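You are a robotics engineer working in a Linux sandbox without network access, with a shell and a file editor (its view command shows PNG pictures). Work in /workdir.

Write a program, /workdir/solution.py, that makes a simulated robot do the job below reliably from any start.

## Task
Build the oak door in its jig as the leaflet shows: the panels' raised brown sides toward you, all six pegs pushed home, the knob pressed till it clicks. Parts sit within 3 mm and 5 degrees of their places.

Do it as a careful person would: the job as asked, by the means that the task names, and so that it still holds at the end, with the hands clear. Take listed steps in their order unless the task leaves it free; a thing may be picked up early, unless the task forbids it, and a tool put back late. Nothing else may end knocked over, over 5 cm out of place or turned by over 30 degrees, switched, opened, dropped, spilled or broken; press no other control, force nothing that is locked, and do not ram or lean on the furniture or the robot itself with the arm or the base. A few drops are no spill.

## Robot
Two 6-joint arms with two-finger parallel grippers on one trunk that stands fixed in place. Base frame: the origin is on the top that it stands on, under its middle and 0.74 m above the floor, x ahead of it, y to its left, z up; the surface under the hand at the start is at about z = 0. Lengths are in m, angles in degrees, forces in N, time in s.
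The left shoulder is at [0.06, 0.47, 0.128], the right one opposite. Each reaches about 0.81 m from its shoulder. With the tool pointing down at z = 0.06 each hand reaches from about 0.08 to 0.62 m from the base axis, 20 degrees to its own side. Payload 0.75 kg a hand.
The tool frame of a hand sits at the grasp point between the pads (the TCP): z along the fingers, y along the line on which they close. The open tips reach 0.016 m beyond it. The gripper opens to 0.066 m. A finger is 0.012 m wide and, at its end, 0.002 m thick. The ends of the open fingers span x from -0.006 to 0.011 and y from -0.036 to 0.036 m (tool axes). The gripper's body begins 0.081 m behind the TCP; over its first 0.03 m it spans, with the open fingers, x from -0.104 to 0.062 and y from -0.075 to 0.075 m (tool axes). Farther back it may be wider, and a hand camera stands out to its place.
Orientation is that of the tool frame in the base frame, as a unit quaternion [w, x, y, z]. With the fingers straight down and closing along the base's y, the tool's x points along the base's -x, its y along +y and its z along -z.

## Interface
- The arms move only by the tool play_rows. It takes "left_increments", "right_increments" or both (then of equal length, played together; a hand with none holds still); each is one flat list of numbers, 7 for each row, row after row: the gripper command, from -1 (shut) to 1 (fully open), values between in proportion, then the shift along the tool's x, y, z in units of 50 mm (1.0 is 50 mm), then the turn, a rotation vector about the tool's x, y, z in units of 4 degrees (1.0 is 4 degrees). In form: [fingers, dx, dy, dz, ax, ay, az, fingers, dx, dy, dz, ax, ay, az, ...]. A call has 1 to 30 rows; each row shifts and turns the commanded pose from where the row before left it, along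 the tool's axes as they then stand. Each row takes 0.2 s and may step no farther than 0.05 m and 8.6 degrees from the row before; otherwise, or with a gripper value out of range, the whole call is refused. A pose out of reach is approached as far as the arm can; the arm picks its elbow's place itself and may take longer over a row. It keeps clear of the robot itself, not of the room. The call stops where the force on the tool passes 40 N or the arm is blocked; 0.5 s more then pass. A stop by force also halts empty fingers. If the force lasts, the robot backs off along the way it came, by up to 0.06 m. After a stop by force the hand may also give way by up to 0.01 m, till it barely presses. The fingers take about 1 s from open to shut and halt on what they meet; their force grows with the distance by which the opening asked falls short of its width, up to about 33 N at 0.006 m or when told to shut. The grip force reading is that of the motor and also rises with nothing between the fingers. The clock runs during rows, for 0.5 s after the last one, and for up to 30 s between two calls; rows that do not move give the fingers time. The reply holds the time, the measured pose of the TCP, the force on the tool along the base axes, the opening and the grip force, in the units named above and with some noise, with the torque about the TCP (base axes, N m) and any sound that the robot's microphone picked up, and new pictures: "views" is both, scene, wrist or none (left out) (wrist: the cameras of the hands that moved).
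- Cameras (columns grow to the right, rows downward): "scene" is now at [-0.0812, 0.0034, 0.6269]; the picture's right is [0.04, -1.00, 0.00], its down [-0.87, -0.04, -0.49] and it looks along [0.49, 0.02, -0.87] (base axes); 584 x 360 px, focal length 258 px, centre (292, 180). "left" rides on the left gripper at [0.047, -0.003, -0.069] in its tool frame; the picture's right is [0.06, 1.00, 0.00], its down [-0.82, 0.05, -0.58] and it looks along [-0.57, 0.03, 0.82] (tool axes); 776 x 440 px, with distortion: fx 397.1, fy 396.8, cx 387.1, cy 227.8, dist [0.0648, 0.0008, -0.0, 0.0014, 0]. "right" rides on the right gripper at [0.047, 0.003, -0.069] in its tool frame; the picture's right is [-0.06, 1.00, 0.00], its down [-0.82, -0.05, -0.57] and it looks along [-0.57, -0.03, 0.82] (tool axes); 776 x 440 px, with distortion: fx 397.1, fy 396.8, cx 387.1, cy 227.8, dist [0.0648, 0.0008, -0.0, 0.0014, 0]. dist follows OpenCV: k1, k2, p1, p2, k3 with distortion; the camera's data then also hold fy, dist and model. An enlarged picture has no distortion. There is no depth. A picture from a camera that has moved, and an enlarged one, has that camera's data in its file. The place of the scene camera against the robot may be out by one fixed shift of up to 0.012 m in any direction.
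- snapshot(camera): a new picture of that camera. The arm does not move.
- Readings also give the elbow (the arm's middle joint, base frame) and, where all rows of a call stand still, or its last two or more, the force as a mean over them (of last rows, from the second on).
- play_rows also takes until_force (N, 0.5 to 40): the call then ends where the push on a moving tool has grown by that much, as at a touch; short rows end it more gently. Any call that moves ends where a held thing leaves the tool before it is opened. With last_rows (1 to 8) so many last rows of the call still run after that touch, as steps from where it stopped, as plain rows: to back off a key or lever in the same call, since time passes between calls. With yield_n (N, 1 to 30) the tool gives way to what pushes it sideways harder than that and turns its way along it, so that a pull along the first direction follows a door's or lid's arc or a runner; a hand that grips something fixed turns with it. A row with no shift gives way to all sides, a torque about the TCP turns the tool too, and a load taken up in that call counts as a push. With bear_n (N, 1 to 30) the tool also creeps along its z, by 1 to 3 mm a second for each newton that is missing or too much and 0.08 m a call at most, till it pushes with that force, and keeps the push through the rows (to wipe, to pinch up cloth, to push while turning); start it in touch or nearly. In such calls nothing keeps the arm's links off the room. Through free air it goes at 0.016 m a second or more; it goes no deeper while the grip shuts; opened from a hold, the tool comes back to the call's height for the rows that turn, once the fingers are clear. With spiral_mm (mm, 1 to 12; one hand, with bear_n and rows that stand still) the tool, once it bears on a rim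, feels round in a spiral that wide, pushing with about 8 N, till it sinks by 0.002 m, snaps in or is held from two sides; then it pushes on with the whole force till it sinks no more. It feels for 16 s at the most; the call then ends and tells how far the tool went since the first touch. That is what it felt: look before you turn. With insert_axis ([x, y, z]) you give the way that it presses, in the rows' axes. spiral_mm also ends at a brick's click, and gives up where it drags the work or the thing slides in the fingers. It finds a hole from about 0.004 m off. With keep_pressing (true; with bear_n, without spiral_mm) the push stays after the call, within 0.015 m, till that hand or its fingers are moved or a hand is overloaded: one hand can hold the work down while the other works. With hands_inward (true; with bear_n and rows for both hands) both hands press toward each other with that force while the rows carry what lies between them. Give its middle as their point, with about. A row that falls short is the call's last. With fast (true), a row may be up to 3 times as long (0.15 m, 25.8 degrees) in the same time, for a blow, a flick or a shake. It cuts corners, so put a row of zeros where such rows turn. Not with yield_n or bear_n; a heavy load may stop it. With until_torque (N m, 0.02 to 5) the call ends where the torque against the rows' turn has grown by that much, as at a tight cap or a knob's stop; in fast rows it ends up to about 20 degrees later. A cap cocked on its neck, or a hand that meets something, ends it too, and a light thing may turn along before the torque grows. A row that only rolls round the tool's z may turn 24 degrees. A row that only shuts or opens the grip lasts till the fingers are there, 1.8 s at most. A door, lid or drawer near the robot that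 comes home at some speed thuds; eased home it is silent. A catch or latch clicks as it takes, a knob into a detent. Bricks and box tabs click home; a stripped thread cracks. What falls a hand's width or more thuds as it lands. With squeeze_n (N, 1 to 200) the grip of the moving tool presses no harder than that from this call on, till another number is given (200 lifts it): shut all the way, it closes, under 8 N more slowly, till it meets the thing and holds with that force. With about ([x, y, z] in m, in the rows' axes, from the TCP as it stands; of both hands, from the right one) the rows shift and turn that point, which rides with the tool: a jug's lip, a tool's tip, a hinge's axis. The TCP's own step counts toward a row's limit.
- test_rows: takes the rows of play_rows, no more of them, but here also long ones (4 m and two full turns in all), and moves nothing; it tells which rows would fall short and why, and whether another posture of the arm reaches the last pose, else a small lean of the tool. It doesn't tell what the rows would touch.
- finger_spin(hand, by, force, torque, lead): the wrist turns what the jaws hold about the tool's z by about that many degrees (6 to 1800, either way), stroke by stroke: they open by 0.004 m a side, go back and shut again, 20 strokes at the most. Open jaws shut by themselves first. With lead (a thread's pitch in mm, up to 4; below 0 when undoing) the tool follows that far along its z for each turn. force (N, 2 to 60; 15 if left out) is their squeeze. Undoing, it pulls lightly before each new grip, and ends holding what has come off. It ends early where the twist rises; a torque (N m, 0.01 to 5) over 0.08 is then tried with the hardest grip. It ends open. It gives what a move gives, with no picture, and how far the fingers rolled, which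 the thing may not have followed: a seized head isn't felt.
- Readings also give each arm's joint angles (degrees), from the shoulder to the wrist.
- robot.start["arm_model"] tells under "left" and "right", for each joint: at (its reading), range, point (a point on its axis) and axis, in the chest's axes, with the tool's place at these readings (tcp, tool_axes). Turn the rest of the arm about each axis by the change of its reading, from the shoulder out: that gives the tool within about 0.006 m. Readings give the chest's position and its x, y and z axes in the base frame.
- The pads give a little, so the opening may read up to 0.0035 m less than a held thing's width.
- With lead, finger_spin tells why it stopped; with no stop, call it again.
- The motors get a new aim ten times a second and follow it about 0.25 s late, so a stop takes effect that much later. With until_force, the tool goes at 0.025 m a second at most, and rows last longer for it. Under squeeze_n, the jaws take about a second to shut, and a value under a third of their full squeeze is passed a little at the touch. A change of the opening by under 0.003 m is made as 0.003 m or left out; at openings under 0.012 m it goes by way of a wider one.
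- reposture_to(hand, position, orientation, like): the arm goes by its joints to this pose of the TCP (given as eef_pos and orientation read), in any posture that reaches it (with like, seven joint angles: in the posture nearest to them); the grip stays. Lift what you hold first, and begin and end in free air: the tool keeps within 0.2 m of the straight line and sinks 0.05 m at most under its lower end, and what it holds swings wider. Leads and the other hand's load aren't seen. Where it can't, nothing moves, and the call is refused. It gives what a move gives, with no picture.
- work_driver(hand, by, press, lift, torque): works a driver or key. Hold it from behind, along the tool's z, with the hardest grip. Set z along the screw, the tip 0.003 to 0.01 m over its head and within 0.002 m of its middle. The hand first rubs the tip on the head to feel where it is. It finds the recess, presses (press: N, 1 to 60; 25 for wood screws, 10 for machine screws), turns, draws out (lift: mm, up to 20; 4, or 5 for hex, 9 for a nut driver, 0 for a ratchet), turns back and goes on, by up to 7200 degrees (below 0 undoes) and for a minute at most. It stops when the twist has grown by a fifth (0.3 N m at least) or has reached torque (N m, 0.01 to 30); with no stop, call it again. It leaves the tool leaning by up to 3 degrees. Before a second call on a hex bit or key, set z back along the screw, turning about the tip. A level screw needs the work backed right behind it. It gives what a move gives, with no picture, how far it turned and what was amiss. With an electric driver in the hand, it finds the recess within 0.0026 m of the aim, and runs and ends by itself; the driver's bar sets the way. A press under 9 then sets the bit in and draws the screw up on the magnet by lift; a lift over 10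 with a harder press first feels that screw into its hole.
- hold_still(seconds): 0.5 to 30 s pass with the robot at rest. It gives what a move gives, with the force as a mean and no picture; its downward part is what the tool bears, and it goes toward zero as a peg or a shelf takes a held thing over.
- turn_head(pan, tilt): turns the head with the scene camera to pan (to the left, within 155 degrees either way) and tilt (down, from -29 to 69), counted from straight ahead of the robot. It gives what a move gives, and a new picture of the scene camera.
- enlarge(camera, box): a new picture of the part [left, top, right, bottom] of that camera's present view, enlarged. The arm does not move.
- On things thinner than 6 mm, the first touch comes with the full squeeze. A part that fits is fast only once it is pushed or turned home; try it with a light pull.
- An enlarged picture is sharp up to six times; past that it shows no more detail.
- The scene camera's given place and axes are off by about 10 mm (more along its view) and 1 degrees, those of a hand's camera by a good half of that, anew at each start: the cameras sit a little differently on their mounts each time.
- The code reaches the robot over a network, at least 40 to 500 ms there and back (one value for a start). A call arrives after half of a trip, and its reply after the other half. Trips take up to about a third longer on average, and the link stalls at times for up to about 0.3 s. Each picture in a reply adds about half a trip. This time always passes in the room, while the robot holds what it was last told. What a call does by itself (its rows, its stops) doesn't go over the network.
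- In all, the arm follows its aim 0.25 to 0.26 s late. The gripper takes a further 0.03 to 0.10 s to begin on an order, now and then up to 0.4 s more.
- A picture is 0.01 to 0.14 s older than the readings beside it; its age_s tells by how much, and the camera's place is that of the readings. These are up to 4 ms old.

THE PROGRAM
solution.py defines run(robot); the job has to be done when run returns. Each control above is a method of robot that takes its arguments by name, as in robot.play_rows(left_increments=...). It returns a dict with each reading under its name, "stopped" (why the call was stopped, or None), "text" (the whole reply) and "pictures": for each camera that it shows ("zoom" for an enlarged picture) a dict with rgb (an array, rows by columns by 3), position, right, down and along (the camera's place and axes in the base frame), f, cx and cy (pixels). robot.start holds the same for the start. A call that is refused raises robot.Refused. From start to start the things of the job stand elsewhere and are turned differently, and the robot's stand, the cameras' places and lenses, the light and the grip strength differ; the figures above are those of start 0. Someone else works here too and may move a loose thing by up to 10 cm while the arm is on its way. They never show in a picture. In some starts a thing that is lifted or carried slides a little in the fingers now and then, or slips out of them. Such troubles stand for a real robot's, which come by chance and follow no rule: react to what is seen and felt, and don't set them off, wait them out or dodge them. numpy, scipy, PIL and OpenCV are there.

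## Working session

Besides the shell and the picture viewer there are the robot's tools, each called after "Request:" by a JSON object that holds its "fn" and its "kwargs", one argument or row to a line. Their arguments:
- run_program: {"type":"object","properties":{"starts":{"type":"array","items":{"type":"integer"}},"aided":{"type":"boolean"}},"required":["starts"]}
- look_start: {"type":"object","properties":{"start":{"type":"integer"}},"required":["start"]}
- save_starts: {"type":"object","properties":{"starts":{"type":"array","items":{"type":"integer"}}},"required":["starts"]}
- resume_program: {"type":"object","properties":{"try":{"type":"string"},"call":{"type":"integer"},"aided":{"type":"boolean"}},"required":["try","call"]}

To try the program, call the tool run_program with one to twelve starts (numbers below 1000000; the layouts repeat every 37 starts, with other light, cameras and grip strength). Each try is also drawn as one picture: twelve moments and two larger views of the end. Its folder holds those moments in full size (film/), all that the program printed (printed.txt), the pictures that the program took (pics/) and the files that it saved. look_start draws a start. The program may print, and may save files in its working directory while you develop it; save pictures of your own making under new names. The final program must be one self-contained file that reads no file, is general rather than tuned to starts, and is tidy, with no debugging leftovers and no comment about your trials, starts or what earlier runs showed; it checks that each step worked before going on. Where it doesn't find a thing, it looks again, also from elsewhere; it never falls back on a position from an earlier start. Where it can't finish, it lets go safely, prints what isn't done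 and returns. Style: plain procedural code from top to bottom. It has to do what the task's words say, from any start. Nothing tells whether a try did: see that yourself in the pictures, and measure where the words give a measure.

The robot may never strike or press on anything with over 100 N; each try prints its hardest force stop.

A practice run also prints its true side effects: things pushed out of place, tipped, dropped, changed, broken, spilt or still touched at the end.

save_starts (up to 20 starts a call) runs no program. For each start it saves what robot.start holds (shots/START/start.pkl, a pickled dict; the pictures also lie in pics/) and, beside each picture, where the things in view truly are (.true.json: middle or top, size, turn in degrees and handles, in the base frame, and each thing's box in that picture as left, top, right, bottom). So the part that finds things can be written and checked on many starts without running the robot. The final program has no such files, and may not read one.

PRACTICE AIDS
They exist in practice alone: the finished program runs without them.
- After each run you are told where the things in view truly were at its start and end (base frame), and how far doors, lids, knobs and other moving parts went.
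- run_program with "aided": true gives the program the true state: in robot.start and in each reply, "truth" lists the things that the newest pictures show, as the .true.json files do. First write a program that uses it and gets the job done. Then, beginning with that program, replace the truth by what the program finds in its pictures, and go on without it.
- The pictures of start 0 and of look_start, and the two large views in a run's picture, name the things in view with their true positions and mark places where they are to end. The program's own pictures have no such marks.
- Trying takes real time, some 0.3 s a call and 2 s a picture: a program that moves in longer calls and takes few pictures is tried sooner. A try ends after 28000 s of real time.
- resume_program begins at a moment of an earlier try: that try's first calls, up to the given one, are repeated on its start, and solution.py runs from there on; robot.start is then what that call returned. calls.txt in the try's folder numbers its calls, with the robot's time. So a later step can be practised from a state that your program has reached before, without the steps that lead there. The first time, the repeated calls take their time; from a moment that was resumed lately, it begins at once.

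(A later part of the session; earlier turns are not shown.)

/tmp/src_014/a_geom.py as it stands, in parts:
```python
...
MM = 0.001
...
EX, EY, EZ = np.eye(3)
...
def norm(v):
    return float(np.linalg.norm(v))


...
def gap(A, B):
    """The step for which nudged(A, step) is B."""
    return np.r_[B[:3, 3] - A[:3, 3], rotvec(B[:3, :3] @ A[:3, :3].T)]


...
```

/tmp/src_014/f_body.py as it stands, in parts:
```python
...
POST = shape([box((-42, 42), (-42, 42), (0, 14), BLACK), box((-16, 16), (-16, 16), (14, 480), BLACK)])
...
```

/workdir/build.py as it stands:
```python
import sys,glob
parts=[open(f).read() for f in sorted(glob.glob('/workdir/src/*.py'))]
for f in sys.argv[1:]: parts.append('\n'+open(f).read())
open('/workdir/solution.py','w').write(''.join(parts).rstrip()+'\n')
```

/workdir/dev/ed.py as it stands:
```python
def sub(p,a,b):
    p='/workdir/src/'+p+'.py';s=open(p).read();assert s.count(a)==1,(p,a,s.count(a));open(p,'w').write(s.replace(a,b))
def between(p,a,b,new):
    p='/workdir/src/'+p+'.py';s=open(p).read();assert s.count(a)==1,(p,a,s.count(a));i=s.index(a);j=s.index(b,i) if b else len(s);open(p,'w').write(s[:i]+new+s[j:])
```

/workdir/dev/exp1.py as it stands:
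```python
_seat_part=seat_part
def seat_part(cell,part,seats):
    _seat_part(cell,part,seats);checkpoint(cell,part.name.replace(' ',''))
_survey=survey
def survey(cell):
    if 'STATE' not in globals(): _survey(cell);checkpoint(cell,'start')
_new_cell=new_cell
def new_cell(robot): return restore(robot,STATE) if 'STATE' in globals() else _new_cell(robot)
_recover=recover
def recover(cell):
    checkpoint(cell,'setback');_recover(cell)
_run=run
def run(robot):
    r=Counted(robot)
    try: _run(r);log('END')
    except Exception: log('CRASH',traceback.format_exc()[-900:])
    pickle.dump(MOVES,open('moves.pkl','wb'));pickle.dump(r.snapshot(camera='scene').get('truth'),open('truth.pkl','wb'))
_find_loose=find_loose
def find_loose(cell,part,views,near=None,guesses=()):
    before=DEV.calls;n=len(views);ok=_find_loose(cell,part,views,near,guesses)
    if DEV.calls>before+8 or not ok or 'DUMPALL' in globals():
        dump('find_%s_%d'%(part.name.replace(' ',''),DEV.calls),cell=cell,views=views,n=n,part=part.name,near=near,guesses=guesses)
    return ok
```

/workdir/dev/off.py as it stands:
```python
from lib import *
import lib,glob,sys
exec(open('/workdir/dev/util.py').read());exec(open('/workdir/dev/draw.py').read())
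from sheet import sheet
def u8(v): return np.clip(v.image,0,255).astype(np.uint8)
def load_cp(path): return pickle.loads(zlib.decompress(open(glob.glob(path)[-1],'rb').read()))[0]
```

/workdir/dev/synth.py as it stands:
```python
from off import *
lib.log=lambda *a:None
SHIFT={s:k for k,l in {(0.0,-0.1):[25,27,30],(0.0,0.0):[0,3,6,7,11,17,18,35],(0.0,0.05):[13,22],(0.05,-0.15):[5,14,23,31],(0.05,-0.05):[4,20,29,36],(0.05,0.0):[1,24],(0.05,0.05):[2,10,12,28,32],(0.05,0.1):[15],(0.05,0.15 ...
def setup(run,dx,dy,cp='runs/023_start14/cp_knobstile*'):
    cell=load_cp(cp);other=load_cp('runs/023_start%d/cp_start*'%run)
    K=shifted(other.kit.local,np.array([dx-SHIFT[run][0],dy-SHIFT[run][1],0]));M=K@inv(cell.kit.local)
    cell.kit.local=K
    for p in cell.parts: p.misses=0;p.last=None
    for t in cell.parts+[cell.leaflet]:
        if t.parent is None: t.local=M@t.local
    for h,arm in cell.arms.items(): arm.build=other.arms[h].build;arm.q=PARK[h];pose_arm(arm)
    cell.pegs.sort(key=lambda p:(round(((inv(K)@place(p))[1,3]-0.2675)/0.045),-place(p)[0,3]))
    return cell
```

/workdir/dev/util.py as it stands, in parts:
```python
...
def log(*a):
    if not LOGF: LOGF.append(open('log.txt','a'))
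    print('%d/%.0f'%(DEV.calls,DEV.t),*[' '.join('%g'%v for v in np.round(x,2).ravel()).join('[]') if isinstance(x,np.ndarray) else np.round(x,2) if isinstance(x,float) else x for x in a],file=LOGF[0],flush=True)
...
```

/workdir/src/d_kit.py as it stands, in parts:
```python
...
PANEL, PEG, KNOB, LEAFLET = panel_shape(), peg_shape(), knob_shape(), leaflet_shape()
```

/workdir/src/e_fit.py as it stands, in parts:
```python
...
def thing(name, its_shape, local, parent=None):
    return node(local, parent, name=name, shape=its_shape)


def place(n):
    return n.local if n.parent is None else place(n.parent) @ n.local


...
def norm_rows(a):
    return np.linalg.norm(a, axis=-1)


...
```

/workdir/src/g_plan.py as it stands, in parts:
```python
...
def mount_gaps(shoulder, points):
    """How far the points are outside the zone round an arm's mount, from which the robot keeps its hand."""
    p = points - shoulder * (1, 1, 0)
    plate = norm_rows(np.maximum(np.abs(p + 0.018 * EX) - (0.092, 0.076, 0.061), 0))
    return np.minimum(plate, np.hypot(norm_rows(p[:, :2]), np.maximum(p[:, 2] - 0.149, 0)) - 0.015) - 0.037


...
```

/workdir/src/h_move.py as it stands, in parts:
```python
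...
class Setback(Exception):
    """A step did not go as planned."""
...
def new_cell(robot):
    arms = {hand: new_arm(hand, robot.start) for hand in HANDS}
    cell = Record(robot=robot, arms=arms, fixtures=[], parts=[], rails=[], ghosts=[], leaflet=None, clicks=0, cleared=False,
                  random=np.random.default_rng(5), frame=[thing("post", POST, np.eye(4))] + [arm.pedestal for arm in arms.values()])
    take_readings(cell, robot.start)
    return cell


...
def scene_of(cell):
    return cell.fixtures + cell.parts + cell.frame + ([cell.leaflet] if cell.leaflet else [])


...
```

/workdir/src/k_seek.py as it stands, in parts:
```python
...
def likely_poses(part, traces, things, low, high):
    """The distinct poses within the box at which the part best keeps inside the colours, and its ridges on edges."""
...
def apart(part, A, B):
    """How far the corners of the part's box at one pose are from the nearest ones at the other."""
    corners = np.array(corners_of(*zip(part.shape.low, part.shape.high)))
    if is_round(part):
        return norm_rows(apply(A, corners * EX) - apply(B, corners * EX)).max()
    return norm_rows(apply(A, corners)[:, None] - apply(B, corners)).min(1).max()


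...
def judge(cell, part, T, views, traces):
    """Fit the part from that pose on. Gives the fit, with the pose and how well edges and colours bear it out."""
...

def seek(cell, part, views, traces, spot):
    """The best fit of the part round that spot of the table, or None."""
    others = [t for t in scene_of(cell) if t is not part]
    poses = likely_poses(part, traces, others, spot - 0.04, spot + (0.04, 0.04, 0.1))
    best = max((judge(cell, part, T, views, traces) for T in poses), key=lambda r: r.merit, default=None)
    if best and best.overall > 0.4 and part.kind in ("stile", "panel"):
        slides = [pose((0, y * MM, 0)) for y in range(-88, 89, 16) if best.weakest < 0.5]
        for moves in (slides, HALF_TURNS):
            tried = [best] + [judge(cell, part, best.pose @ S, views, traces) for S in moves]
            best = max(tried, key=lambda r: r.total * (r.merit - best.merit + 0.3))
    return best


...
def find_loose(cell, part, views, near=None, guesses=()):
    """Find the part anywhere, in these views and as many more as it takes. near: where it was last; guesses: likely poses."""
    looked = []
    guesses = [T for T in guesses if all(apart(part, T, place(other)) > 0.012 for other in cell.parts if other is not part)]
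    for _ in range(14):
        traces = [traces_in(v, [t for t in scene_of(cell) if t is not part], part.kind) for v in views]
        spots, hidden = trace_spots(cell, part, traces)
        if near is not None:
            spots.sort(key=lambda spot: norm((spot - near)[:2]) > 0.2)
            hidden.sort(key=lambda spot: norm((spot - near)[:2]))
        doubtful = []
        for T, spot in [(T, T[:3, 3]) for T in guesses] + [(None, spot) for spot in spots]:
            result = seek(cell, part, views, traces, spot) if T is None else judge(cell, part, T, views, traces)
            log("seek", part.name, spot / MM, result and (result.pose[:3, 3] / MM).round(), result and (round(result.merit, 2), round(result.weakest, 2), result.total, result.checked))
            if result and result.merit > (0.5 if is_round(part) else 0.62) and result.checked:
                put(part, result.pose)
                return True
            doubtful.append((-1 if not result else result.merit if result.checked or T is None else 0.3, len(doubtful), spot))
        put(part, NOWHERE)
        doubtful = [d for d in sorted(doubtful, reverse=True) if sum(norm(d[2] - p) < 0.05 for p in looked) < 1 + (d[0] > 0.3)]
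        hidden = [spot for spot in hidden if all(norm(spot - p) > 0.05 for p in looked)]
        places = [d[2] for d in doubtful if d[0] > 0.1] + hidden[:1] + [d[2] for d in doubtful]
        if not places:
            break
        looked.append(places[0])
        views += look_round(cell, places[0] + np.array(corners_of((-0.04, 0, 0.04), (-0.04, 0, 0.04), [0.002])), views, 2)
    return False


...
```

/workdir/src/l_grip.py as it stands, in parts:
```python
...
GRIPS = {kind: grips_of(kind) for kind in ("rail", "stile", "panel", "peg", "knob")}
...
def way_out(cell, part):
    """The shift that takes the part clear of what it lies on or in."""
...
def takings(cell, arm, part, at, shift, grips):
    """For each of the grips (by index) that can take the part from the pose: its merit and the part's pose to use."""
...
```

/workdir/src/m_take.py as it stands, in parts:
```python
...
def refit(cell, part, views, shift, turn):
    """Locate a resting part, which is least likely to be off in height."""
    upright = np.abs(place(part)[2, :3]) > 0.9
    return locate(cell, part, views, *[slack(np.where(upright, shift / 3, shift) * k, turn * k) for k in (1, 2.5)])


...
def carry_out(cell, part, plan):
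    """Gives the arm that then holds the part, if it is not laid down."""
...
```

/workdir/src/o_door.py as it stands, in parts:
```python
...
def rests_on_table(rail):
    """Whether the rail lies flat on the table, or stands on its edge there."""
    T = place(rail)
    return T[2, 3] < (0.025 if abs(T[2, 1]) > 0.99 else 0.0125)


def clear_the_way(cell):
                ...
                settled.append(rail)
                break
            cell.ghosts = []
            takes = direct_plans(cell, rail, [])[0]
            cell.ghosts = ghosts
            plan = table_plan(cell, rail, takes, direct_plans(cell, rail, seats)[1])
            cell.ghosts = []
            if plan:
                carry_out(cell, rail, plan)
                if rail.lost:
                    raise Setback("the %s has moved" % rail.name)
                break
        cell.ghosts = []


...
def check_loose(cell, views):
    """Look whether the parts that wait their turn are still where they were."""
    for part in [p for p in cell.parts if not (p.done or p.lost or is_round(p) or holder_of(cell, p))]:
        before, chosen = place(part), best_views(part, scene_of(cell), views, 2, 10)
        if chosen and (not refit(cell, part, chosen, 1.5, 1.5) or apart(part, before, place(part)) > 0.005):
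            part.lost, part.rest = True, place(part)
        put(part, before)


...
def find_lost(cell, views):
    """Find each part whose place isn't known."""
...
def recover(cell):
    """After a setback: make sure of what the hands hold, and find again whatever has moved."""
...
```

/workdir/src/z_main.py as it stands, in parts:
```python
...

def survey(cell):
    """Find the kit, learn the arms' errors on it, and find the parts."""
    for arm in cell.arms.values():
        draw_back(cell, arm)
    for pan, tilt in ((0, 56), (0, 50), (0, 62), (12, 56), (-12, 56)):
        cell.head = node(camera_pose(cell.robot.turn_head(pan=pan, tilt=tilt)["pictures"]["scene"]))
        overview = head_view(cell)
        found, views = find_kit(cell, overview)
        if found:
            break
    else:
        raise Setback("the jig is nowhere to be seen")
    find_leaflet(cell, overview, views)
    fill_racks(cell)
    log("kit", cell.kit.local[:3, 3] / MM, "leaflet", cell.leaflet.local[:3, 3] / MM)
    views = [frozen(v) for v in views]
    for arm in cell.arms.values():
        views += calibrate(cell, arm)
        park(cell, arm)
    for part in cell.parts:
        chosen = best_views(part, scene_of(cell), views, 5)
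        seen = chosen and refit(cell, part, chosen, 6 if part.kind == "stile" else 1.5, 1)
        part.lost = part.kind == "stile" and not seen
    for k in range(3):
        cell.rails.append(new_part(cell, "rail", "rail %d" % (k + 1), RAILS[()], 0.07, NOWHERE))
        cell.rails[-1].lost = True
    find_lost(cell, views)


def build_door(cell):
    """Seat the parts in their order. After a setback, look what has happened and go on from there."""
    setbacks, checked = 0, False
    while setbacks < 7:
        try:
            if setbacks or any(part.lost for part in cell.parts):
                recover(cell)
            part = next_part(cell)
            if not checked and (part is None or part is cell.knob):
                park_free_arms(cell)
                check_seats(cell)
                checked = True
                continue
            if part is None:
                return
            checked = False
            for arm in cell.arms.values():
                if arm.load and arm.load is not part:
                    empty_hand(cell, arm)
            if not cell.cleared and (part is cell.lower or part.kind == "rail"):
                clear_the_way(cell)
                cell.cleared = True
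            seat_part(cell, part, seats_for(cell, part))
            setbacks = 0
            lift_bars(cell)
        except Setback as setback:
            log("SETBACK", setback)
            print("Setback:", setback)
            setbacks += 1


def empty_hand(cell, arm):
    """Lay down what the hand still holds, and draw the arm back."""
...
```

```bash
cd /workdir && cp -r src old/src_2030 && cd dev && cat > /tmp/e1.py <<'EOF'
from ed import *
sub('k_seek','''def seek(cell, part, views, traces, spot):
    """The best fit of the part round that spot of the table, or None."""
    others = [t for t in scene_of(cell) if t is not part]
    poses = likely_poses(part, traces, others, spot - 0.04, spot + (0.04, 0.04, 0.1))
    best = max((judge(cell, part, T, views, traces) for T in poses), key=lambda r: r.merit, default=None)
    if best and best.overall > 0.4 and part.kind in ("stile", "panel"):
''','''def seek(cell, part, views, traces, spot, guess):
    """The best fit of the part round that spot, or None. A guess is just tried, but for a rail it has to beat other poses."""
    others, poses = [t for t in scene_of(cell) if t is not part], [] if guess is None else [guess]
    if guess is None or part.kind == "rail":
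        poses += likely_poses(part, traces, others, spot - (0.04, 0.04, 0.2), spot + (0.04, 0.04, 0.1))
    best = max((judge(cell, part, T, views, traces) for T in poses), key=lambda r: r.merit, default=None)
    if guess is None and best and best.overall > 0.4 and part.kind in ("stile", "panel"):
''')
sub('k_seek','''seek(cell, part, views, traces, spot) if T is None else judge(cell, part, T, views, traces)''','''seek(cell, part, views, traces, spot, T)''')
sub('o_door','''                carry_out(cell, rail, plan)
                if rail.lost:
                    raise Setback("the %s has moved" % rail.name)
                break
''','''                near = [r for r in loose if norm(gap(place(rail), place(r))[:3]) < 0.16]
                carry_out(cell, rail, plan)
                if rail.lost or not all(rests_on_table(r) for r in near):
                    recover(cell)
                break
''')
sub('o_door','''    """Look whether the parts that wait their turn are still where they were."""
''','''    """Look whether the parts that wait their turn are still where they were. A rail that leans is always in doubt."""
''')
sub('o_door','''        if chosen and (not refit(cell, part, chosen, 1.5, 1.5) or apart(part, before, place(part)) > 0.005):
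''','''        moved = chosen and (not refit(cell, part, chosen, 1.5, 1.5) or apart(part, before, place(part)) > 0.005)
        if moved or (part.kind == "rail" and not rests_on_table(part)):
''')
sub('g_plan','''    """How far the points are outside the zone round an arm's mount, from which the robot keeps its hand."""
''','''    """How far the points are outside the zones round an arm's mount and the post's foot, from which the robot keeps its hand."""
''')
sub('g_plan','''    return np.minimum(plate, np.hypot(norm_rows(p[:, :2]), np.maximum(p[:, 2] - 0.149, 0)) - 0.015) - 0.037
''','''    column = np.hypot(norm_rows(p[:, :2]), np.maximum(p[:, 2] - 0.149, 0)) - 0.015
    foot = norm_rows(np.maximum(np.abs(points) - (0.042, 0.042, 0.014), 0))
    return np.minimum(np.minimum(plate, column) - 0.037, foot - 0.028)
''')
EOF
python3 /tmp/e1.py; cd ..; cat dev/why.py; cat dev/seektest.py; grep -n "seek(" dev/*.py | head
```

```text
from off import *
lib.log=lambda *a:None
def terms(space,q):
    if q is None: return np.array([-99,-99,-99,-99])
    T, points, _ = chain(space.build, q)
    ends = np.column_stack([apply(T, space.balls[:, :3]), space.balls[:, 3]])
    a=segment_gaps(ends[:, :3], points[1], points[2]) - 0.045-ends[:,3]
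    m=mount_gaps(SHOULDER[space.hand], apply(forward(IDEAL[space.hand], q), space.balls[:, :3]))-ends[:,3]
    bx=box_gaps(space.boxes, ends[:, :3], 0.07) - ends[:, 3];limb=limb_balls(points)
    return np.array([min(a.min(),singular_gap(q)),m.min(),bx.min(),(box_gaps(space.boxes, limb[:, :3], 0.07) - limb[:, 3]).min()])/MM
def why(cell,part,n=4):
    part.grips=list(GRIPS[part.kind]);shift=way_out(cell,part)
    print(part.name,np.round(place(part)[:3,3]/MM),np.round(place(part)[2,:3],2),'shift',np.round(shift/MM))
    for h,arm in cell.arms.items():
        tk=takings(cell,arm,part,place(part),shift,range(len(part.grips)))
        print(' ',h,len(tk),round(max([x.merit for x in tk.values()],default=-9),1))
        spaces=hand_spaces(cell,arm,part,place(part),1.0);rows=[]
        for g in part.grips:
            for S in likenesses(part):
                T=place(part)@S@g.pose
                if T[2,2]>0.3: continue
                qs=[posture(arm.build,X,3*DEG) for X in (backed(T,stand_off(part)),T,shifted(T,shift))]
                if qs[1] is None: continue
                t=np.array([terms(spaces[g.opening],q) for q in qs])
                rows.append((t.min(),g.closing,np.round(g.middle/MM),np.round(T[:3,2],2),np.round(t.min(0),1),t.min(1).argmin(),np.round(qs[1]/DEG)))
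        for r in sorted(rows,key=lambda r:-r[0])[:n]: print('    ',*r[1:])
if __name__=='__main__':
    cell=load_cp(sys.argv[1]);cell.leaflet.shape=LEAFLET
    for p in cell.parts:
        if p.name in sys.argv[2:]: why(cell,p)
# finds all three rails in saved survey views, without more looks
from off import *
import os,json,time
os.chdir('/tmp')
lib.look_round=lambda *a,**k:[]
lib.log=lambda *a:None
def truth(n):
    t=json.load(open(glob.glob('/workdir/shots/%d/**/*scene.true.json'%(n%37),recursive=True)[0]))['things']
    return np.array([x['centre'] for x in t if 'rail' in x['name']])
def case(f):
    w=undump(f);cell=w['cell'];n=int(f.split('start')[1].split('/')[0])
    views=w['views'][:min(w.get('n',99),18)]
    if n==7 and '027' in f: cell.leaflet=thing('leaflet',LEAFLET,pose((0.625,-0.0785,0)))
    if cell.leaflet: cell.leaflet.shape=LEAFLET
    for r in cell.rails: put(r,NOWHERE);r.shape=RAILS[()]
    out=[];t=time.time()
    for part in cell.rails:
        traces=[traces_in(v,[t for t in scene_of(cell) if t is not part],part.kind) for v in views]
        for k,spot in enumerate(trace_spots(cell,part,traces)[0]):
            r=seek(cell,part,views,traces,spot)
            if r and r.merit>0.62 and r.checked:
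                put(part,r.pose);out.append('%d:%.2f/%.0f'%(k,r.merit,norm_rows(truth(n)-r.pose[:3,3]+cell.kit.local[:3,3]-np.r_[np.round((cell.kit.local[:2,3]-(0.3,-0.02))/0.05)*0.05+(0.3,-0.02),0]).min()/MM));break
        else: put(part,NOWHERE);out.append('--')
    return '%d %s %.0fs'%(n,' '.join(out),time.time()-t)
if __name__=='__main__':
    for wgt in map(float,sys.argv[1].split(',')):
        lib.EDGE_W=wgt
        print(wgt,' | '.join(case(f) for p in sys.argv[2:] for f in sorted(glob.glob('/workdir/runs/'+p))),flush=True)
dev/seektest.py:20:            r=seek(cell,part,views,traces,spot)Traceback (most recent call last):
  File "/tmp/e1.py", line 1, in <module>
    from ed import *
ModuleNotFoundError: No module named 'ed'
```

```bash
cd /workdir/dev && PYTHONPATH=. python3 /tmp/e1.py && cd .. && sed -i 's/r=seek(cell,part,views,traces,spot)/r=seek(cell,part,views,traces,spot,None)/' dev/seektest.py && python3 build.py dev/util.py dev/exp1.py && cat dev/off.py && ls runs/*_start{5,13,23,27,35,17}/cp_start* && cat > /tmp/t1.py <<'EOF'
from off import *
lib.log=lambda *a:None
import glob
new=lib.mount_gaps
def old(shoulder, points):
    p = points - shoulder * (1, 1, 0)
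    plate = norm_rows(np.maximum(np.abs(p + 0.018 * EX) - (0.092, 0.076, 0.061), 0))
    return np.minimum(plate, np.hypot(norm_rows(p[:, :2]), np.maximum(p[:, 2] - 0.149, 0)) - 0.015) - 0.037
seen=set()
for f in sorted(glob.glob('/workdir/runs/02[3-8]_start*/cp_start*'),reverse=True):
    n=int(f.split('_start')[1].split('/')[0])
    if n in seen: continue
    seen.add(n)
    try: cell=load_cp(f)
    except Exception as e: print(n,'ERR',e);continue
    cell.leaflet.shape=LEAFLET
    for part in cell.rails+[cell.lower]:
        if norm(place(part)[:2,3])>0.2: continue
        part.grips=list(GRIPS[part.kind]);shift=way_out(cell,part);out=[]
        for fn in (old,new):
            lib.mount_gaps=fn
            for h,arm in cell.arms.items():
                tk=takings(cell,arm,part,place(part),shift,range(len(part.grips)))
                out.append('%d/%.1f'%(len(tk),max([x.merit for x in tk.values()],default=-9)))
        print(n,part.name,np.round(place(part)[:3,3]/MM),*out,flush=True)
EOF
./py 500 - < /tmp/t1.py
```

```text
from lib import *
import lib,glob,sys
exec(open('/workdir/dev/util.py').read());exec(open('/workdir/dev/draw.py').read())
from sheet import sheet
def u8(v): return np.clip(v.image,0,255).astype(np.uint8)
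def load_cp(path): return pickle.loads(zlib.decompress(open(glob.glob(path)[-1],'rb').read()))[0]
runs/023_start23/cp_start_68.bin
runs/023_start5/cp_start_52.bin
runs/024_start13/cp_start_55.bin
runs/024_start17/cp_start_49.bin
runs/024_start35/cp_start_58.bin
runs/024_start5/cp_start_52.bin
runs/027_start13/cp_start_54.bin
runs/028_start13/cp_start_82.bin
runs/028_start27/cp_start_93.bin
7 plain stile [148. 104.  23.] 146/0.6 126/0.6 146/0.6 126/0.6
30 rail 2 [188.   9.  10.] 95/0.5 149/0.5 95/0.5 149/0.5
29 rail 3 [ 109. -101.   10.] 111/0.3 76/0.4 111/0.3 76/0.4
22 rail 2 [180.  55.  10.] 183/0.5 67/0.3 183/0.5 67/0.3
8 rail 3 [ 114. -106.    9.] 114/0.3 73/0.5 114/0.3 73/0.5
12 rail 3 [146.  92.   9.] 73/0.4 112/0.4 73/0.4 112/0.4
11 rail 2 [133. -45.   9.] 98/0.4 174/0.4 96/0.4 174/0.4
35 rail 2 [  70. -178.   29.] 35/0.1 79/0.4 33/0.1 75/0.4
35 rail 3 [  35. -165.   11.] 0/-9.0 12/-2.3 0/-9.0 10/-2.3
35 plain stile [151.  33.  22.] 218/0.6 78/0.6 218/0.6 78/0.6
2 rail 2 [192. -33.  10.] 144/0.6 167/0.6 144/0.6 167/0.6
0 rail 3 [164. -50.  10.] 124/0.4 189/0.5 124/0.4 189/0.5
14 rail 3 [ 145. -131.   10.] 22/-1.1 170/0.5 22/-1.1 168/0.5
```

```bash
cd /workdir && cat dev/pegplan.py; (./py 560 dev/pegplan.py '[(0,0.05),(0,0)]' '(14,24)' > /tmp/pp1.txt 2>&1 &) ; ./py 560 dev/pegplan.py '[(0,-0.1),(0.05,-0.05)]' '(14,24)' > /tmp/pp2.txt 2>&1; sleep 5; cat /tmp/pp1.txt /tmp/pp2.txt | cut -c1-220
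```

```text
from synth import *
from multiprocessing import Pool
lib.log=lambda *a:None
def job(a):
    run,dx,dy=a
    cell=setup(run,dx,dy);out=[]
    def fake_take(cell,arm,part,g,S,share):
        put(part,shifted(place(part),share*way_out(cell,part)))
    tags=[]
    lib.take=fake_take;lib.let_go=lambda *a:None;lib.refit=lambda *a:None;lib.look=lambda *a:None
    lib.log=lambda *a:tags.append('D%.1f/%d '%(a[2],a[3][0])) if a[0]=='PLAN draw' else None
    for k in range(7):
        part=next_part(cell);t=time.time();tags.clear()
        for _ in range(3):
            plan=best_plan(cell,part,seats_for(cell,part))
            if not draw_forward(cell,part,plan): break
        tag=''.join(tags)
        if plan is None: out.append(tag+'NONE');part.done=True;put(part,NOWHERE);continue
        tm=plan.take.merit
        if plan.put.seat.name=='table':
            put(part,plan.put.pose);plan=best_plan(cell,part,seats_for(cell,part));tag+='T'
        P=plan.put.pose;T=P@plan.grip.pose;D=inv(door_axes(cell))@P
        out.append('%s%s%s%+d(%.1f,%.1f)'%(tag,plan.arm.hand[0],'lo' if D[2,3]<0.1 else 'up',round(D[1,3]/0.157),tm,plan.put.merit-plan.put.seat.worth))
        put(part,P);part.done=True
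    return a,out
if __name__=='__main__':
    with Pool(2) as p:
        for a,o in p.imap(job,[(r,dx,dy) for dx,dy in eval(sys.argv[1]) for r in eval(sys.argv[2])]): print(a,*o,flush=True)
(14, 0, 0.05) llo-1(0.1,0.3) lup-1(0.3,0.6) lup+0(0.5,0.5) llo+0(-0.2,0.5) D-0.1/-16 lup+1(-0.1,0.2) D-0.3/-16 Tllo+1(0.5,0.5) lup-1(0.5,-0.7)
(14, 0, -0.1) rlo-1(0.0,0.4) rup-1(0.1,0.5) lup+0(0.5,0.2) llo+0(0.6,0.3) llo+1(0.6,0.5) lup+1(0.5,0.5) lup-1(-0.5,0.6)
(24, 0, -0.1) rlo-1(0.1,0.4) rup-1(0.1,0.5) lup+0(0.5,0.2) llo+0(0.6,0.3) llo+1(0.6,0.5) lup+1(0.5,0.5) lup-1(-0.6,0.6)
(14, 0.05, -0.05) lup-1(0.1,0.3) rlo-1(-0.3,0.4) lup+0(0.5,0.3) llo+0(0.6,0.4) llo+1(0.4,0.5) lup+1(0.5,0.5) Tlup-1(0.6,0.6)
(24, 0.05, -0.05) lup-1(0.1,0.3) rlo-1(-0.3,0.5) lup+0(0.5,0.3) llo+0(0.6,0.4) llo+1(0.4,0.5) lup+1(0.4,0.5) Tlup-1(0.6,0.6)
```

```bash
cd /workdir && cat /tmp/pp1.txt | cut -c1-220; head -40 dev/mock1.py
```

```text
(14, 0, 0.05) llo-1(0.1,0.3) lup-1(0.3,0.6) lup+0(0.5,0.5) llo+0(-0.2,0.5) D-0.1/-16 lup+1(-0.1,0.2) D-0.3/-16 Tllo+1(0.5,0.5) lup-1(0.5,-0.7)
# kinematic mock with ray-cast pictures
import pickle,json,sys,numpy as np,time,os
g={};exec(open('/workdir/solution.py').read(),g);globals().update(g);SAG*=0;GIVE*=0
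class M:
    class Refused(Exception): pass
    def __init__(s,n):
        s.start=pickle.load(open(f'/workdir/shots/{n}/start.pkl','rb'));tr=s.start['truth']=json.load(open(f'/workdir/shots/{n}/pics/000_scene.true.json'))['things']
        s.c=new_cell(s);s.T={h:read_pose(s.start,h) for h in HANDS};s.op={h:OPEN for h in HANDS};s.t=0;s.calls=0
        k=np.array([t for t in tr if t['name']=='door knob'][0]['centre'])-(0.006,0.403,0.029);k[2]=0
        s.c.kit=node(pose(k));s.c.fixtures=[thing(n,sh,pose(k+at)) for n,(sh,at) in FIXTURES.items()];fill_racks(s.c);s.c.leaflet=thing('l',LEAFLET,pose(k+(0.32,-0.06,0)))
        for i,t in enumerate([t for t in tr if 'rail' in t['name'] and 'stand' not in t['name']]):
            new_part(s.c,'rail','r',RAILS[(-1,1) if 'double' in t['name'] else (1,)],.07,pose((*t['centre'][:2],.0095),rot_z(t['yaw']*DEG)@rot_y(90*DEG)))
        s.held={};s.faults=eval(os.environ.get('FAULT','{}'));s.cmd=dict(s.T)
        s.H=frame((-0.074,0,0.634),(-0.83,0,-0.558),(0.558,0,-0.83))
    def reply(s,**k):
        r=dict(s.start,stopped=None,text='',time=s.t,**k);s.calls+=1
        for h in HANDS:
            q=posture(IDEAL[h],s.T[h],-1);T,P,_=chain(IDEAL[h],q);x,y,z,w=Rotation.from_matrix(T[:3,:3]).as_quat()
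            r.update({h+'_eef_pos':T[:3,3],h+'_orientation':[w,x,y,z],h+'_joint angles':np.insert(q*MIRROR[h]/DEG,2,0),h+'_elbow':P[2],h+'_opening':s.op[h]})
        take_readings(s.c,r)
        if getattr(s,'out',None) and any(s.op[h]<1e-4 and norm(apply(s.T[h],TIP)-place(s.out)[:3,3])<.022 for h in HANDS): put(s.out,shifted(place(s.out),(.005,0,0)));s.out=None
        if norm(place(s.c.knob)[:3,3]-apply(s.c.kit.local,(-.0095,-.08,.207)))<.003 and s.c.knob.parent: r['text']='heard: snap'
        return r
    def play_rows(s,views=None,**k):
        for h in HANDS:
            if h+'_increments' in k:
                R=np.reshape(k[h+'_increments'],(-1,7));assert 0<len(R)<=30;s.t+=0.5+0.2*len(R)
                for r in R:
                    assert norm(r[1:4])<=1 and norm(r[4:])*4<=8.6
                    s.T[h]=s.cmd[h]=s.cmd[h]@pose(r[1:4]*0.05,rot(r[4:]*4*DEG))
                    if h in s.held and is_round(s.held[h]):
                        p=apply(inv(s.c.kit.local),(s.T[h]@s.held[h].local)[:3,3])
                        if abs(p[1])<.18 and -.0095<p[0]<.05 and p[2]<.22: s.T[h]=shifted(s.T[h],(-.0095-p[0],0,0))
                    s.fingers(h,(r[0]+1)/2*OPEN)
                if h in s.held and len(R)>12 and s.held[h].kind in s.faults and s.T[h][2,3]>0.06:
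                    p=s.held[h];p.local=turned_about(p.local,TIP-(0,0,.004),EY*s.faults.pop(p.kind)*DEG)
        return s.reply()
    def fingers(s,h,op):
        if h in s.held and op>s.op[h]:
            s.reply();p=s.held.pop(h)
```

```bash
cd /workdir && (MD=/tmp/m ./py 570 dev/mock1.py 29 > /tmp/mock.out 2>&1; echo done >> /tmp/mock.out) ; cat /tmp/pp1.txt | cut -c1-220; tail -5 /tmp/mock.out; grep -E "PLAN|SETBACK|CRASH|END" /tmp/m/log.txt | cut -c1-100 | tail -22
```

```text
(14, 0, 0.05) llo-1(0.1,0.3) lup-1(0.3,0.6) lup+0(0.5,0.5) llo+0(-0.2,0.5) D-0.1/-16 lup+1(-0.1,0.2) D-0.3/-16 Tllo+1(0.5,0.5) lup-1(0.5,-0.7)
(24, 0, 0.05) llo-1(0.1,0.3) lup-1(0.3,0.6) lup+0(0.5,0.5) llo+0(-0.0,0.5) D0.0/-10 Tllo+1(0.5,0.5) D-0.5/-16 Tlup+1(0.4,0.5) lup-1(0.6,-0.8)
(14, 0, 0) lup-1(0.1,0.4) llo-1(0.6,0.1) lup+0(0.5,0.5) llo+0(0.3,0.5) llo+1(-0.1,0.5) D0.0/-10 lup+1(-0.1,0.2) Tlup-1(0.6,0.6)
(24, 0, 0) lup-1(0.1,0.4) llo-1(0.6,-0.0) lup+0(0.5,0.5) llo+0(0.4,0.5) llo+1(0.0,0.5) D0.0/-10 lup+1(-0.1,0.2) Tlup-1(0.6,0.6)
  File "<string>", line 1597, in best_views
  File "<string>", line 476, in edge_samples
  File "<string>", line 422, in cast
KeyboardInterrupt
done
```

```bash
cd /workdir && cat /tmp/mock.out | head -30; wc /tmp/m/log.txt; tail -12 /tmp/m/log.txt | cut -c1-160; sed -n 40,100p dev/mock1.py
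```

```text
Traceback (most recent call last):
  File "/workdir/dev/mock1.py", line 65, in <module>
    open('log.txt','w');t=time.time();m=M(int(n));g['run'](m);print(n,m.calls,round(m.t),round(time.time()-t));print(open('log.txt').read()[-700:])
                                                  ~~~~~~~~^^^
  File "<string>", line 2924, in run
  File "<string>", line 2832, in run
  File "<string>", line 2915, in survey
  File "<string>", line 2784, in survey
  File "<string>", line 2726, in find_lost
  File "<string>", line 2929, in find_loose
  File "<string>", line 1683, in find_loose
  File "<string>", line 1627, in seek
  File "<string>", line 1627, in <genexpr>
  File "<string>", line 1606, in judge
  File "<string>", line 1597, in best_views
  File "<string>", line 476, in edge_samples
  File "<string>", line 422, in cast
KeyboardInterrupt
done
  93 1262 7115 /tmp/m/log.txt
184/228 seek rail 2 [248 -248 12] [184 -243 9] (np.float32(0.4), 0.22, 538, True)
184/228 seek rail 2 [136 -232 12] [184 -243 10] (np.float32(0.47), 0.29, 495, True)
184/228 seek rail 2 [256 -168 12] [184 -243 10] (np.float32(0.36), 0.22, 520, True)
196/245 seek rail 3 [248 -248 12] [184 -243 9] (np.float32(0.53), 0.33, 542, True)
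196/245 seek rail 3 [136 -232 12] [184 -243 9] (np.float32(0.53), 0.33, 542, True)
196/245 seek rail 3 [256 -168 12] [184 -243 10] (np.float32(0.36), 0.22, 520, True)
207/257 seek rail 3 [248 -248 12] [184 -243 9] (np.float32(0.41), 0.25, 615, True)
207/257 seek rail 3 [136 -232 12] [184 -243 9] (np.float32(0.42), 0.25, 615, True)
207/257 seek rail 3 [256 -168 12] [184 -243 9] (np.float32(0.41), 0.25, 615, True)
215/262 seek rail 3 [248 -248 12] [184 -243 9] (np.float32(0.4), 0.25, 662, True)
215/262 seek rail 3 [136 -232 12] [184 -243 10] (np.float32(0.5), 0.26, 595, True)
215/262 seek rail 3 [256 -168 12] [184 -243 10] (np.float32(0.46), 0.24, 432, True)
            s.reply();p=s.held.pop(h)
            if p.parent is s.c.arms[h].tool: attach(p,None)
            if p.kind=='peg' and abs(place(p)[1,3]-s.c.kit.local[1,3]-.157)<.01 and place(p)[2,3]>.15: put(p,shifted(place(p),(-.005,0,0)));s.out=p
        if h not in s.held and op<1e-4<s.op[h]:
            s.reply();tip=apply(s.T[h],TIP-(0,0,.004))
            for p in s.c.parts:
                o=apply(inv(place(p)),tip)
                if np.all((o>p.shape.low-.001)&(o<p.shape.high+.001)):
                    s.held[h]=p;attach(p,s.c.arms[h].tool);s.op[h]=np.ptp(apply(p.local,p.skin)[:,1]) if p.kind in('peg','knob') else (p.shape.high-p.shape.low)[np.abs(p.local[1,:3]).argmax()];break
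        if h not in s.held: s.op[h]=op
    def reposture_to(s,hand,position,orientation,like):
        s.T[hand]=s.cmd[hand]=read_pose({hand+'_eef_pos':position,hand+'_orientation':orientation},hand);return s.reply()
    def turn_head(s,pan,tilt): return s.reply(pictures={'scene':s.enlarge('scene',[0,0,584,360])['pictures']['zoom']})
    def snapshot(s,camera): return s.reply()
    def enlarge(s,camera,box):
        p=s.start['pictures'][camera];H,W=p['rgb'].shape[:2];z=W/(box[2]-box[0]);C=s.H if camera=='scene' else place(s.c.arms[camera].camera)
        p=dict(position=C[:3,3],right=C[:3,0],down=C[:3,1],along=C[:3,2],f=p['f']*z,cx=(W/2-box[0])*z,cy=(H/2-box[1])*z)
        v=Record(camera=node(C),f=p['f']/2,centre=np.array([p['cx'],p['cy']])/2-.5)
        px=np.array(np.meshgrid(np.arange(W//2),np.arange(H//2))).reshape(2,-1).T
        _,m,n,_=cast(C[:3,3],rays_through(v,px),scene_of(s.c)+robot_of(s.c))
        p['rgb']=cv2.resize((np.exp(COLOUR[m])*(0.68+0.32*n[:,2:]*np.where(n[:,2:]>0,1,.5))).reshape(H//2,W//2,3),(W,H)).astype(np.uint8)
        return {'pictures':{'zoom':p}}
D=os.environ.get('MD','/tmp/m');os.makedirs(D,exist_ok=True);os.chdir(D)
for n in sys.argv[1:]:
    os.system('rm -f %s/*'%D);g['LOGF'].clear()
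    open('log.txt','w');t=time.time();m=M(int(n));g['run'](m);print(n,m.calls,round(m.t),round(time.time()-t));print(open('log.txt').read()[-700:])
```

```bash
cd /workdir/dev && cat > /tmp/e2.py <<'EOF'
from ed import *
sub('h_move','''    cell = Record(robot=robot, arms=arms, fixtures=[], parts=[], rails=[], ghosts=[], leaflet=None, clicks=0, cleared=False,
                  random=np.random.default_rng(5), frame=[thing("post", POST, np.eye(4))] + [arm.pedestal for arm in arms.values()])
''','''    cell = Record(robot=robot, arms=arms, fixtures=[], parts=[], rails=[], ghosts=[], leaflet=None, clicks=0, cleared=False,
                  frame=[thing("post", POST, np.eye(4))] + [arm.pedestal for arm in arms.values()],
                  random=np.random.default_rng(5))
''')
sub('z_main','''def survey(cell):
''','''def troubles(cell):
    """The exceptions after which the work can go on."""
    return Setback, cell.robot.Refused, np.linalg.LinAlgError


def survey(cell):
''')
sub('z_main','''        except Setback as setback:
            log("SETBACK", setback)
''','''        except troubles(cell) as setback:
            log("SETBACK", setback)
''')
sub('z_main','''        build_door(cell)
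    except Setback as setback:
''','''        build_door(cell)
    except troubles(cell) as setback:
        log("SETBACK", setback)
''')
sub('z_main','''            empty_hand(cell, arm)
        except Setback as setback:
''','''            empty_hand(cell, arm)
        except troubles(cell) as setback:
''')
sub('z_main','''        cell.rails[-1].lost = True
    find_lost(cell, views)
''','''        cell.rails[-1].lost = True
    return views
''')
EOF
sed -n 1,200p ../src/z_main.py | grep -n "find_lost" ; cat util.py | head -60
```

```text
31:    find_lost(cell, views)
import pickle,traceback,time,zlib,base64
def dump(name,**what):
    robot=what['cell'].robot;what['cell'].robot=None
    vs=[v for k,l in what.items() if k.endswith('views') for v in l];old=[v.image for v in vs]
    for v in vs: v.image=v.image if v.image.dtype==np.uint8 else cv2.imencode('.png',np.rint(v.image).astype(np.uint8))[1]
    pickle.dump(what,open(name+'.pkl','wb'))
    for v,o in zip(vs[::-1],old[::-1]): v.image=o
    what['cell'].robot=robot
def undump(path):
    w=pickle.load(open(path,'rb'))
    for k,l in w.items():
        if k.endswith('views'):
            for v in l:
                if v.image.dtype==np.uint8: v.image=cv2.imdecode(v.image,1).astype(np.float32)
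    return w
LOGF=[];DEV=Record(calls=0,t=0,snaps=0,truth={},last=None)
def log(*a):
    if not LOGF: LOGF.append(open('log.txt','a'))
    print('%d/%.0f'%(DEV.calls,DEV.t),*[' '.join('%g'%v for v in np.round(x,2).ravel()).join('[]') if isinstance(x,np.ndarray) else np.round(x,2) if isinstance(x,float) else x for x in a],file=LOGF[0],flush=True)
def mm(g): return np.round(g/slack(1,1),1)
class Counted:
    def __init__(s,r): s.r=r;s.start=r.start;s.Refused=r.Refused
    def __getattr__(s,n):
        def f(**k):
            DEV.calls+=1;o=getattr(s.r,n)(**k);DEV.t=o.get('time',DEV.t);DEV.last=o
            for l in o.get('text','').splitlines():
                if 'sound' in l.lower() or 'hear' in l.lower(): log('   HEARD',l[:100])
            if o.get('stopped'): log('   STOP',o['stopped'])
            return o
        return f
def snap(views,cell):
    """overlay picture for the developer"""
    ims=[]
    for view in views:
        im=np.clip(view.image,0,255).astype(np.uint8)
        s=edge_samples(view,cell.parts+cell.fixtures,scene_of(cell),5)
        if len(s.owner):
            sc,off=edge_profiles(s,4);ok=(sc*(np.abs(off)<1.5)).max(1)>0.25
            for p,o in zip(s.pixels,ok): cv2.circle(im,tuple(int(round(v*16)) for v in p),14,(0,60,255) if o else (255,0,0),-1,cv2.LINE_AA,4)
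        cv2.putText(im,str(DEV.calls),(5,25),0,0.9,(255,255,0),2)
        ims.append(cv2.resize(im,(776,440)))
    for k,im in enumerate(ims): cv2.imwrite('snap%04d.jpg'%(DEV.calls-len(ims)+1+k),im[...,::-1],[1,88])
MOVES=[]
_play=play
def play(cell,arm,commands):
    q0=arm.q;_play(cell,arm,commands);r=DEV.last
    MOVES.append((DEV.calls,arm.hand,q0,arm.q,np.array(commands),np.r_[r[arm.hand+'_ft_force'],r[arm.hand+'_moment']],arm.load.mass if arm.load else 0,dict(arm.lead)))
def checkpoint(cell,name):
    pickle.dump(MOVES,open('moves.pkl','wb'))
    r=cell.robot;cell.robot=None;open('cp_%s_%d.bin'%(name,DEV.calls),'wb').write(zlib.compress(pickle.dumps((cell,{k:dict(p,rgb=np.zeros(p['rgb'].shape,np.uint8)) for k,p in r.start['pictures'].items()}))));cell.robot=r
def restore(robot,blob):
    cell,pics=pickle.loads(zlib.decompress(base64.b64decode(blob)));cell.robot=robot;robot.start=dict(robot.start,pictures=pics);return cell
_restore=restore
def restore(robot,blob):
    cell=_restore(robot,blob)
    for p in cell.parts:
        p.last=getattr(p,'last',None);p.pokes=getattr(p,'pokes',0);p.misses=getattr(p,'misses',0)
        if p.seat is not None and not hasattr(p.seat,'play'): p.seat.play=0.0
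    return cell
def truth_of(name):
```

```bash
cd /workdir && cat src/i_see.py; head -30 src/a_geom.py; cat build.py
```

```text
# ---------------------------------------------------------------- pictures, and what they tell of the arms
# An arm's errors are 18 numbers: of its base's pose, of its joints' zeros and of its camera's pose on the hand.

ERROR_SPREAD = np.r_[slack((11, 11, 3), (0.6, 0.6, 1.2)), np.array([1, 0.7, 0.4, 3, 2.5, 3.5]) * DEG, slack((5, 5, 11), 0.5)]


def wrist_view(cell, arm, towards=None, zoom=1.0):
    """An undistorted picture from the hand, enlarged round a point if one is given."""
    size = np.array(cell.robot.start["pictures"][arm.hand]["rgb"].shape[1::-1])
    picture = enlarged(cell, arm.hand, place(arm.camera), size, towards, zoom)
    q = posture(IDEAL[arm.hand], camera_pose(picture) @ inv(arm.given_mount), -1.0)
    if q is not None and travel(q, arm.q) < 0.01:
        arm.q = q
        pose_arm(arm)
    return view_of(picture, arm.camera, robot_of(cell) + cell.frame)


def head_view(cell, towards=None, zoom=1.0):
    size = np.array(cell.robot.start["pictures"]["scene"]["rgb"].shape[1::-1])
    return view_of(enlarged(cell, "scene", place(cell.head), size, towards, zoom), cell.head, robot_of(cell) + cell.frame)


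def enlarged(cell, camera, T, size, towards, zoom):
    half, middle = size / zoom / 2, size / 2
    if towards is not None:
        p = apply(inv(T), towards)
        middle = np.clip(middle + cell.robot.start["pictures"][camera]["f"] * p[:2] / max(p[2], 0.01), half, size - half)
    corners = np.rint(np.r_[middle - half, middle + half]).astype(int).tolist()
    return cell.robot.enlarge(camera=camera, box=corners)["pictures"]["zoom"]


def frozen(view):
    """The view as it will stay when the robot moves on."""
    return Record(**{**vars(view), "camera": node(place(view.camera)),
                     "blockers": [thing(t.name, t.shape, place(t)) for t in view.blockers]})


def set_errors(arm, errors):
    arm.errors = errors
    arm.build = Record(base=nudged(IDEAL[arm.hand].base, errors[:6]), offset=errors[6:12])
    arm.camera.local = arm.given_mount @ pose(errors[12:15], rot(errors[15:]))
    arm.pedestal.local[:2, 3] = arm.build.base[:2, 3]
    pose_arm(arm)


def camera_rates(arm, q):
    """The camera's pose at these readings, and how it shifts and turns with each of the arm's errors."""
    C = forward(arm.build, q) @ arm.camera.local
    rates = np.zeros((6, 18))
    rates[:, :6] = lever_map(C[:3, 3] - arm.build.base[:3, 3])
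    rates[:, 6:12] = joint_rates(arm.build, q, C[:3, 3])
    rates[:3, 12:15] = rates[3:, 15:] = C[:3, :3]
    return C, rates


def lever_map(lever):
    """Takes a shift and turn at one point to those at a point that lies this far from it."""
    M = np.eye(6)
    M[:3, 3:] = np.cross(np.eye(3), lever).T
    return M


def own_to_outer(T):
    return np.kron(np.eye(2), T[:3, :3])


def learn_errors(arm):
    """Least squares over all sightings; the newest counts most, so the model is best where the arm now is."""
    for _ in range(4):
        information = np.diag(1 / ERROR_SPREAD ** 2)
        pull = -information @ arm.errors
        terms = []
        for mount, covariance in arm.mount_sightings:
            step = inv(arm.camera.local) @ mount
            terms.append((np.eye(18)[12:], np.r_[step[:3, 3], rotvec(step)], covariance + np.diag(slack(0.3, 0.12) ** 2)))
        for s in arm.sightings:
            C, rates = camera_rates(arm, s.q)
            newest = s is arm.sightings[-1] and arm.known
            terms.append((rates, gap(C, s.camera), s.covariance + np.diag(slack(0.35, 0.09) ** 2) * (0.15 if newest else 1)))
        for rates, miss, covariance in terms:
            weight = np.linalg.inv(covariance)
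            if arm.known:
                weight = weight / (1 + miss @ weight @ miss / 40)
            information = information + rates.T @ weight @ rates
            pull = pull + rates.T @ weight @ miss
        arm.doubt = np.linalg.inv(information)
        set_errors(arm, arm.errors + arm.doubt @ pull)


def anchors_of(cell):
    return cell.fixtures + [part for part in cell.parts if part.steady]


def sight_fingers(cell, arm, view):
    """Find the camera's pose on the hand from where the fingers show."""
    fingers = [arm.fingers[side][0] for side in (-1, 1)]
    hand_only = Record(**{**vars(view), "blockers": []})
    before, best = arm.camera.local, None
    for depth in (0,) if arm.mount_sightings else (0, 0.012, -0.008, 0.022):
        arm.camera.local = before @ pose((0, 0, depth))
        fit([hand_only], fingers, fingers, [(arm.camera, slack((4, 4, 6), 0.5))], (16, 6) if arm.mount_sightings else (60, 20), 3)
        result = fit([hand_only], fingers, fingers, [(arm.camera, slack((4, 4, 6), 0.4))], (6, 4), 3)
        if best is None or result.overall > best[0].overall:
            best = result, arm.camera.local
    arm.camera.local = before
    if best[0].overall > 0.45:
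        arm.mount_sightings.append((best[1], best[0].covariance))
        learn_errors(arm)
    return best[0]


def sight_fixtures(cell, arm, view):
    """Find the hand from the fixtures that the view shows, and learn the arm's errors from that."""
    anchors, things, W = anchors_of(cell), scene_of(cell), arm.wrist.local
    if arm.doubt is None:
        learn_errors(arm)
    C, rates = camera_rates(arm, arm.q)
    to_wrist = own_to_outer(W).T @ lever_map(W[:3, 3] - C[:3, 3])
    covariance = to_wrist @ rates @ arm.doubt @ rates.T @ to_wrist.T
    spread = 1.3 * np.sqrt(np.diag(covariance)) + slack(1.0, 0.3)
    reach = int(np.clip(view.f * (norm(spread[3:5]) * 1.6 + norm(spread[:2]) * 4), 8, 70))
    random, best = np.random.default_rng(2), None
    for attempt in range(6 if reach > 30 else 1):
        start = random.multivariate_normal(np.zeros(6), covariance) * (attempt > 0)
        arm.wrist.local = W @ pose(start[:3], rot(start[3:]))
        if reach > 12:
            fit([view], anchors, things, [(arm.wrist, spread)], (reach, 20) if reach > 30 else (reach,), 9)
        result = fit([view], anchors, things, [(arm.wrist, spread + slack(1.0, 0.2))], (8, 4), 6)
        if best is None or result.overall > best[0].overall:
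            best = result, arm.wrist.local
        if result.overall > 0.68:
            break
    result, found = best
    arm.wrist.local = W
    if result.overall < 0.55 or result.total < 120:
        return None
    C = found @ arm.tool.local @ arm.camera.local
    to_camera = lever_map(C[:3, 3] - found[:3, 3]) @ own_to_outer(found)
    arm.sightings = arm.sightings[:12] + arm.sightings[12:][-24:]
    arm.sightings.append(Record(q=arm.q, camera=C, covariance=to_camera @ result.covariance @ to_camera.T))
    learn_errors(arm)
    return result


def look(cell, arm):
    view = wrist_view(cell, arm)
    sight_fixtures(cell, arm, view)
    return view


def head_look(cell, towards, zoom):
    """An enlarged head picture, set right on the fixtures and seated parts that it shows."""
    view = head_view(cell, towards, zoom)
    view.camera = node(place(cell.head))
    if fit([view], anchors_of(cell), scene_of(cell), [(view.camera, slack(0.5, 0.06))], (5, 4), 7).overall < 0.4:
        view.camera = node(place(cell.head))
    return view


def look_postures(arm, space, targets, ranges, steepest, count, room, seed=0):
    """Random joint sets at which the camera looks at one of the targets from the clear."""
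    random, found = np.random.default_rng(seed), []
    for _ in range(count * 60):
        target = targets[random.integers(len(targets))]
        along = unit(random.normal(size=3) * 0.6 - EZ)
        if along[2] > -math.cos(steepest):
            continue
        C = frame(target - along * random.uniform(*ranges), random.normal(size=3), along) @ pose(rotation=rot(EX * -8 * DEG))
        q = posture(arm.build, C @ inv(arm.camera.local), 7 * DEG)
        if q is not None and abs(q[0]) < 100 * DEG and clearance(space, q) > room:
            found.append(q)
            if len(found) == count:
                break
    return found


def calibrate(cell, arm):
    """Look at the fixtures from those postures that tell most about the arm's errors. Gives the views."""
    targets = [apply(place(f), s.middle) for f in cell.fixtures if f.name != "stile rack" for s in f.shape.solids]
    space = space_for(cell, arm)
    choices = [q for q in look_postures(arm, space, targets, (0.22, 0.3), 48 * DEG, 160, 0.07) if forward(arm.build, q)[2, 3] > 0.16]
    noise, views = np.diag(1 / slack(1, 0.25) ** 2), []
    learn_errors(arm)

    def worth(q):
        rates = camera_rates(arm, q)[1]
        return np.linalg.slogdet(np.eye(6) + noise @ rates @ arm.doubt @ rates.T)[1] - 1.5 * travel(arm.q, q)

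    for _ in range(min(12, len(choices))):
        travel_to(cell, arm, choices.pop(int(np.argmax([worth(q) for q in choices]))))
        view = wrist_view(cell, arm)
        if len(arm.mount_sightings) < 3:
            sight_fingers(cell, arm, view)
        sight_fixtures(cell, arm, view)
        views.append((arm.q, view, frozen(view)))
        if len(arm.sightings) >= 6 and arm.mount_sightings:
            arm.known = True
            learn_errors(arm)
            for q, _, still in views:
                still.camera.local = forward(arm.build, q) @ arm.camera.local
            return [still for _, _, still in views]
    raise Setback("the %s hand's camera can't make out the fixtures" % arm.hand)
import itertools
import math
from types import SimpleNamespace as Record

import cv2
import numpy as np
from scipy.spatial import ConvexHull
from scipy.spatial.transform import Rotation

MM = 0.001
DEG = math.pi / 180
EX, EY, EZ = np.eye(3)


# ---------------------------------------------------------------- poses (4 x 4 matrices)

def pose(position=(0, 0, 0), rotation=None):
    T = np.eye(4)
    T[:3, 3] = position
    if rotation is not None:
        T[:3, :3] = rotation
    return T


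def rot(vector):
    return cv2.Rodrigues(np.asarray(vector, float).reshape(3, 1))[0]


def rotvec(R):
    return Rotation.from_matrix(R[:3, :3]).as_rotvec()
import sys,glob
parts=[open(f).read() for f in sorted(glob.glob('/workdir/src/*.py'))]
for f in sys.argv[1:]: parts.append('\n'+open(f).read())
open('/workdir/solution.py','w').write(''.join(parts).rstrip()+'\n')
```

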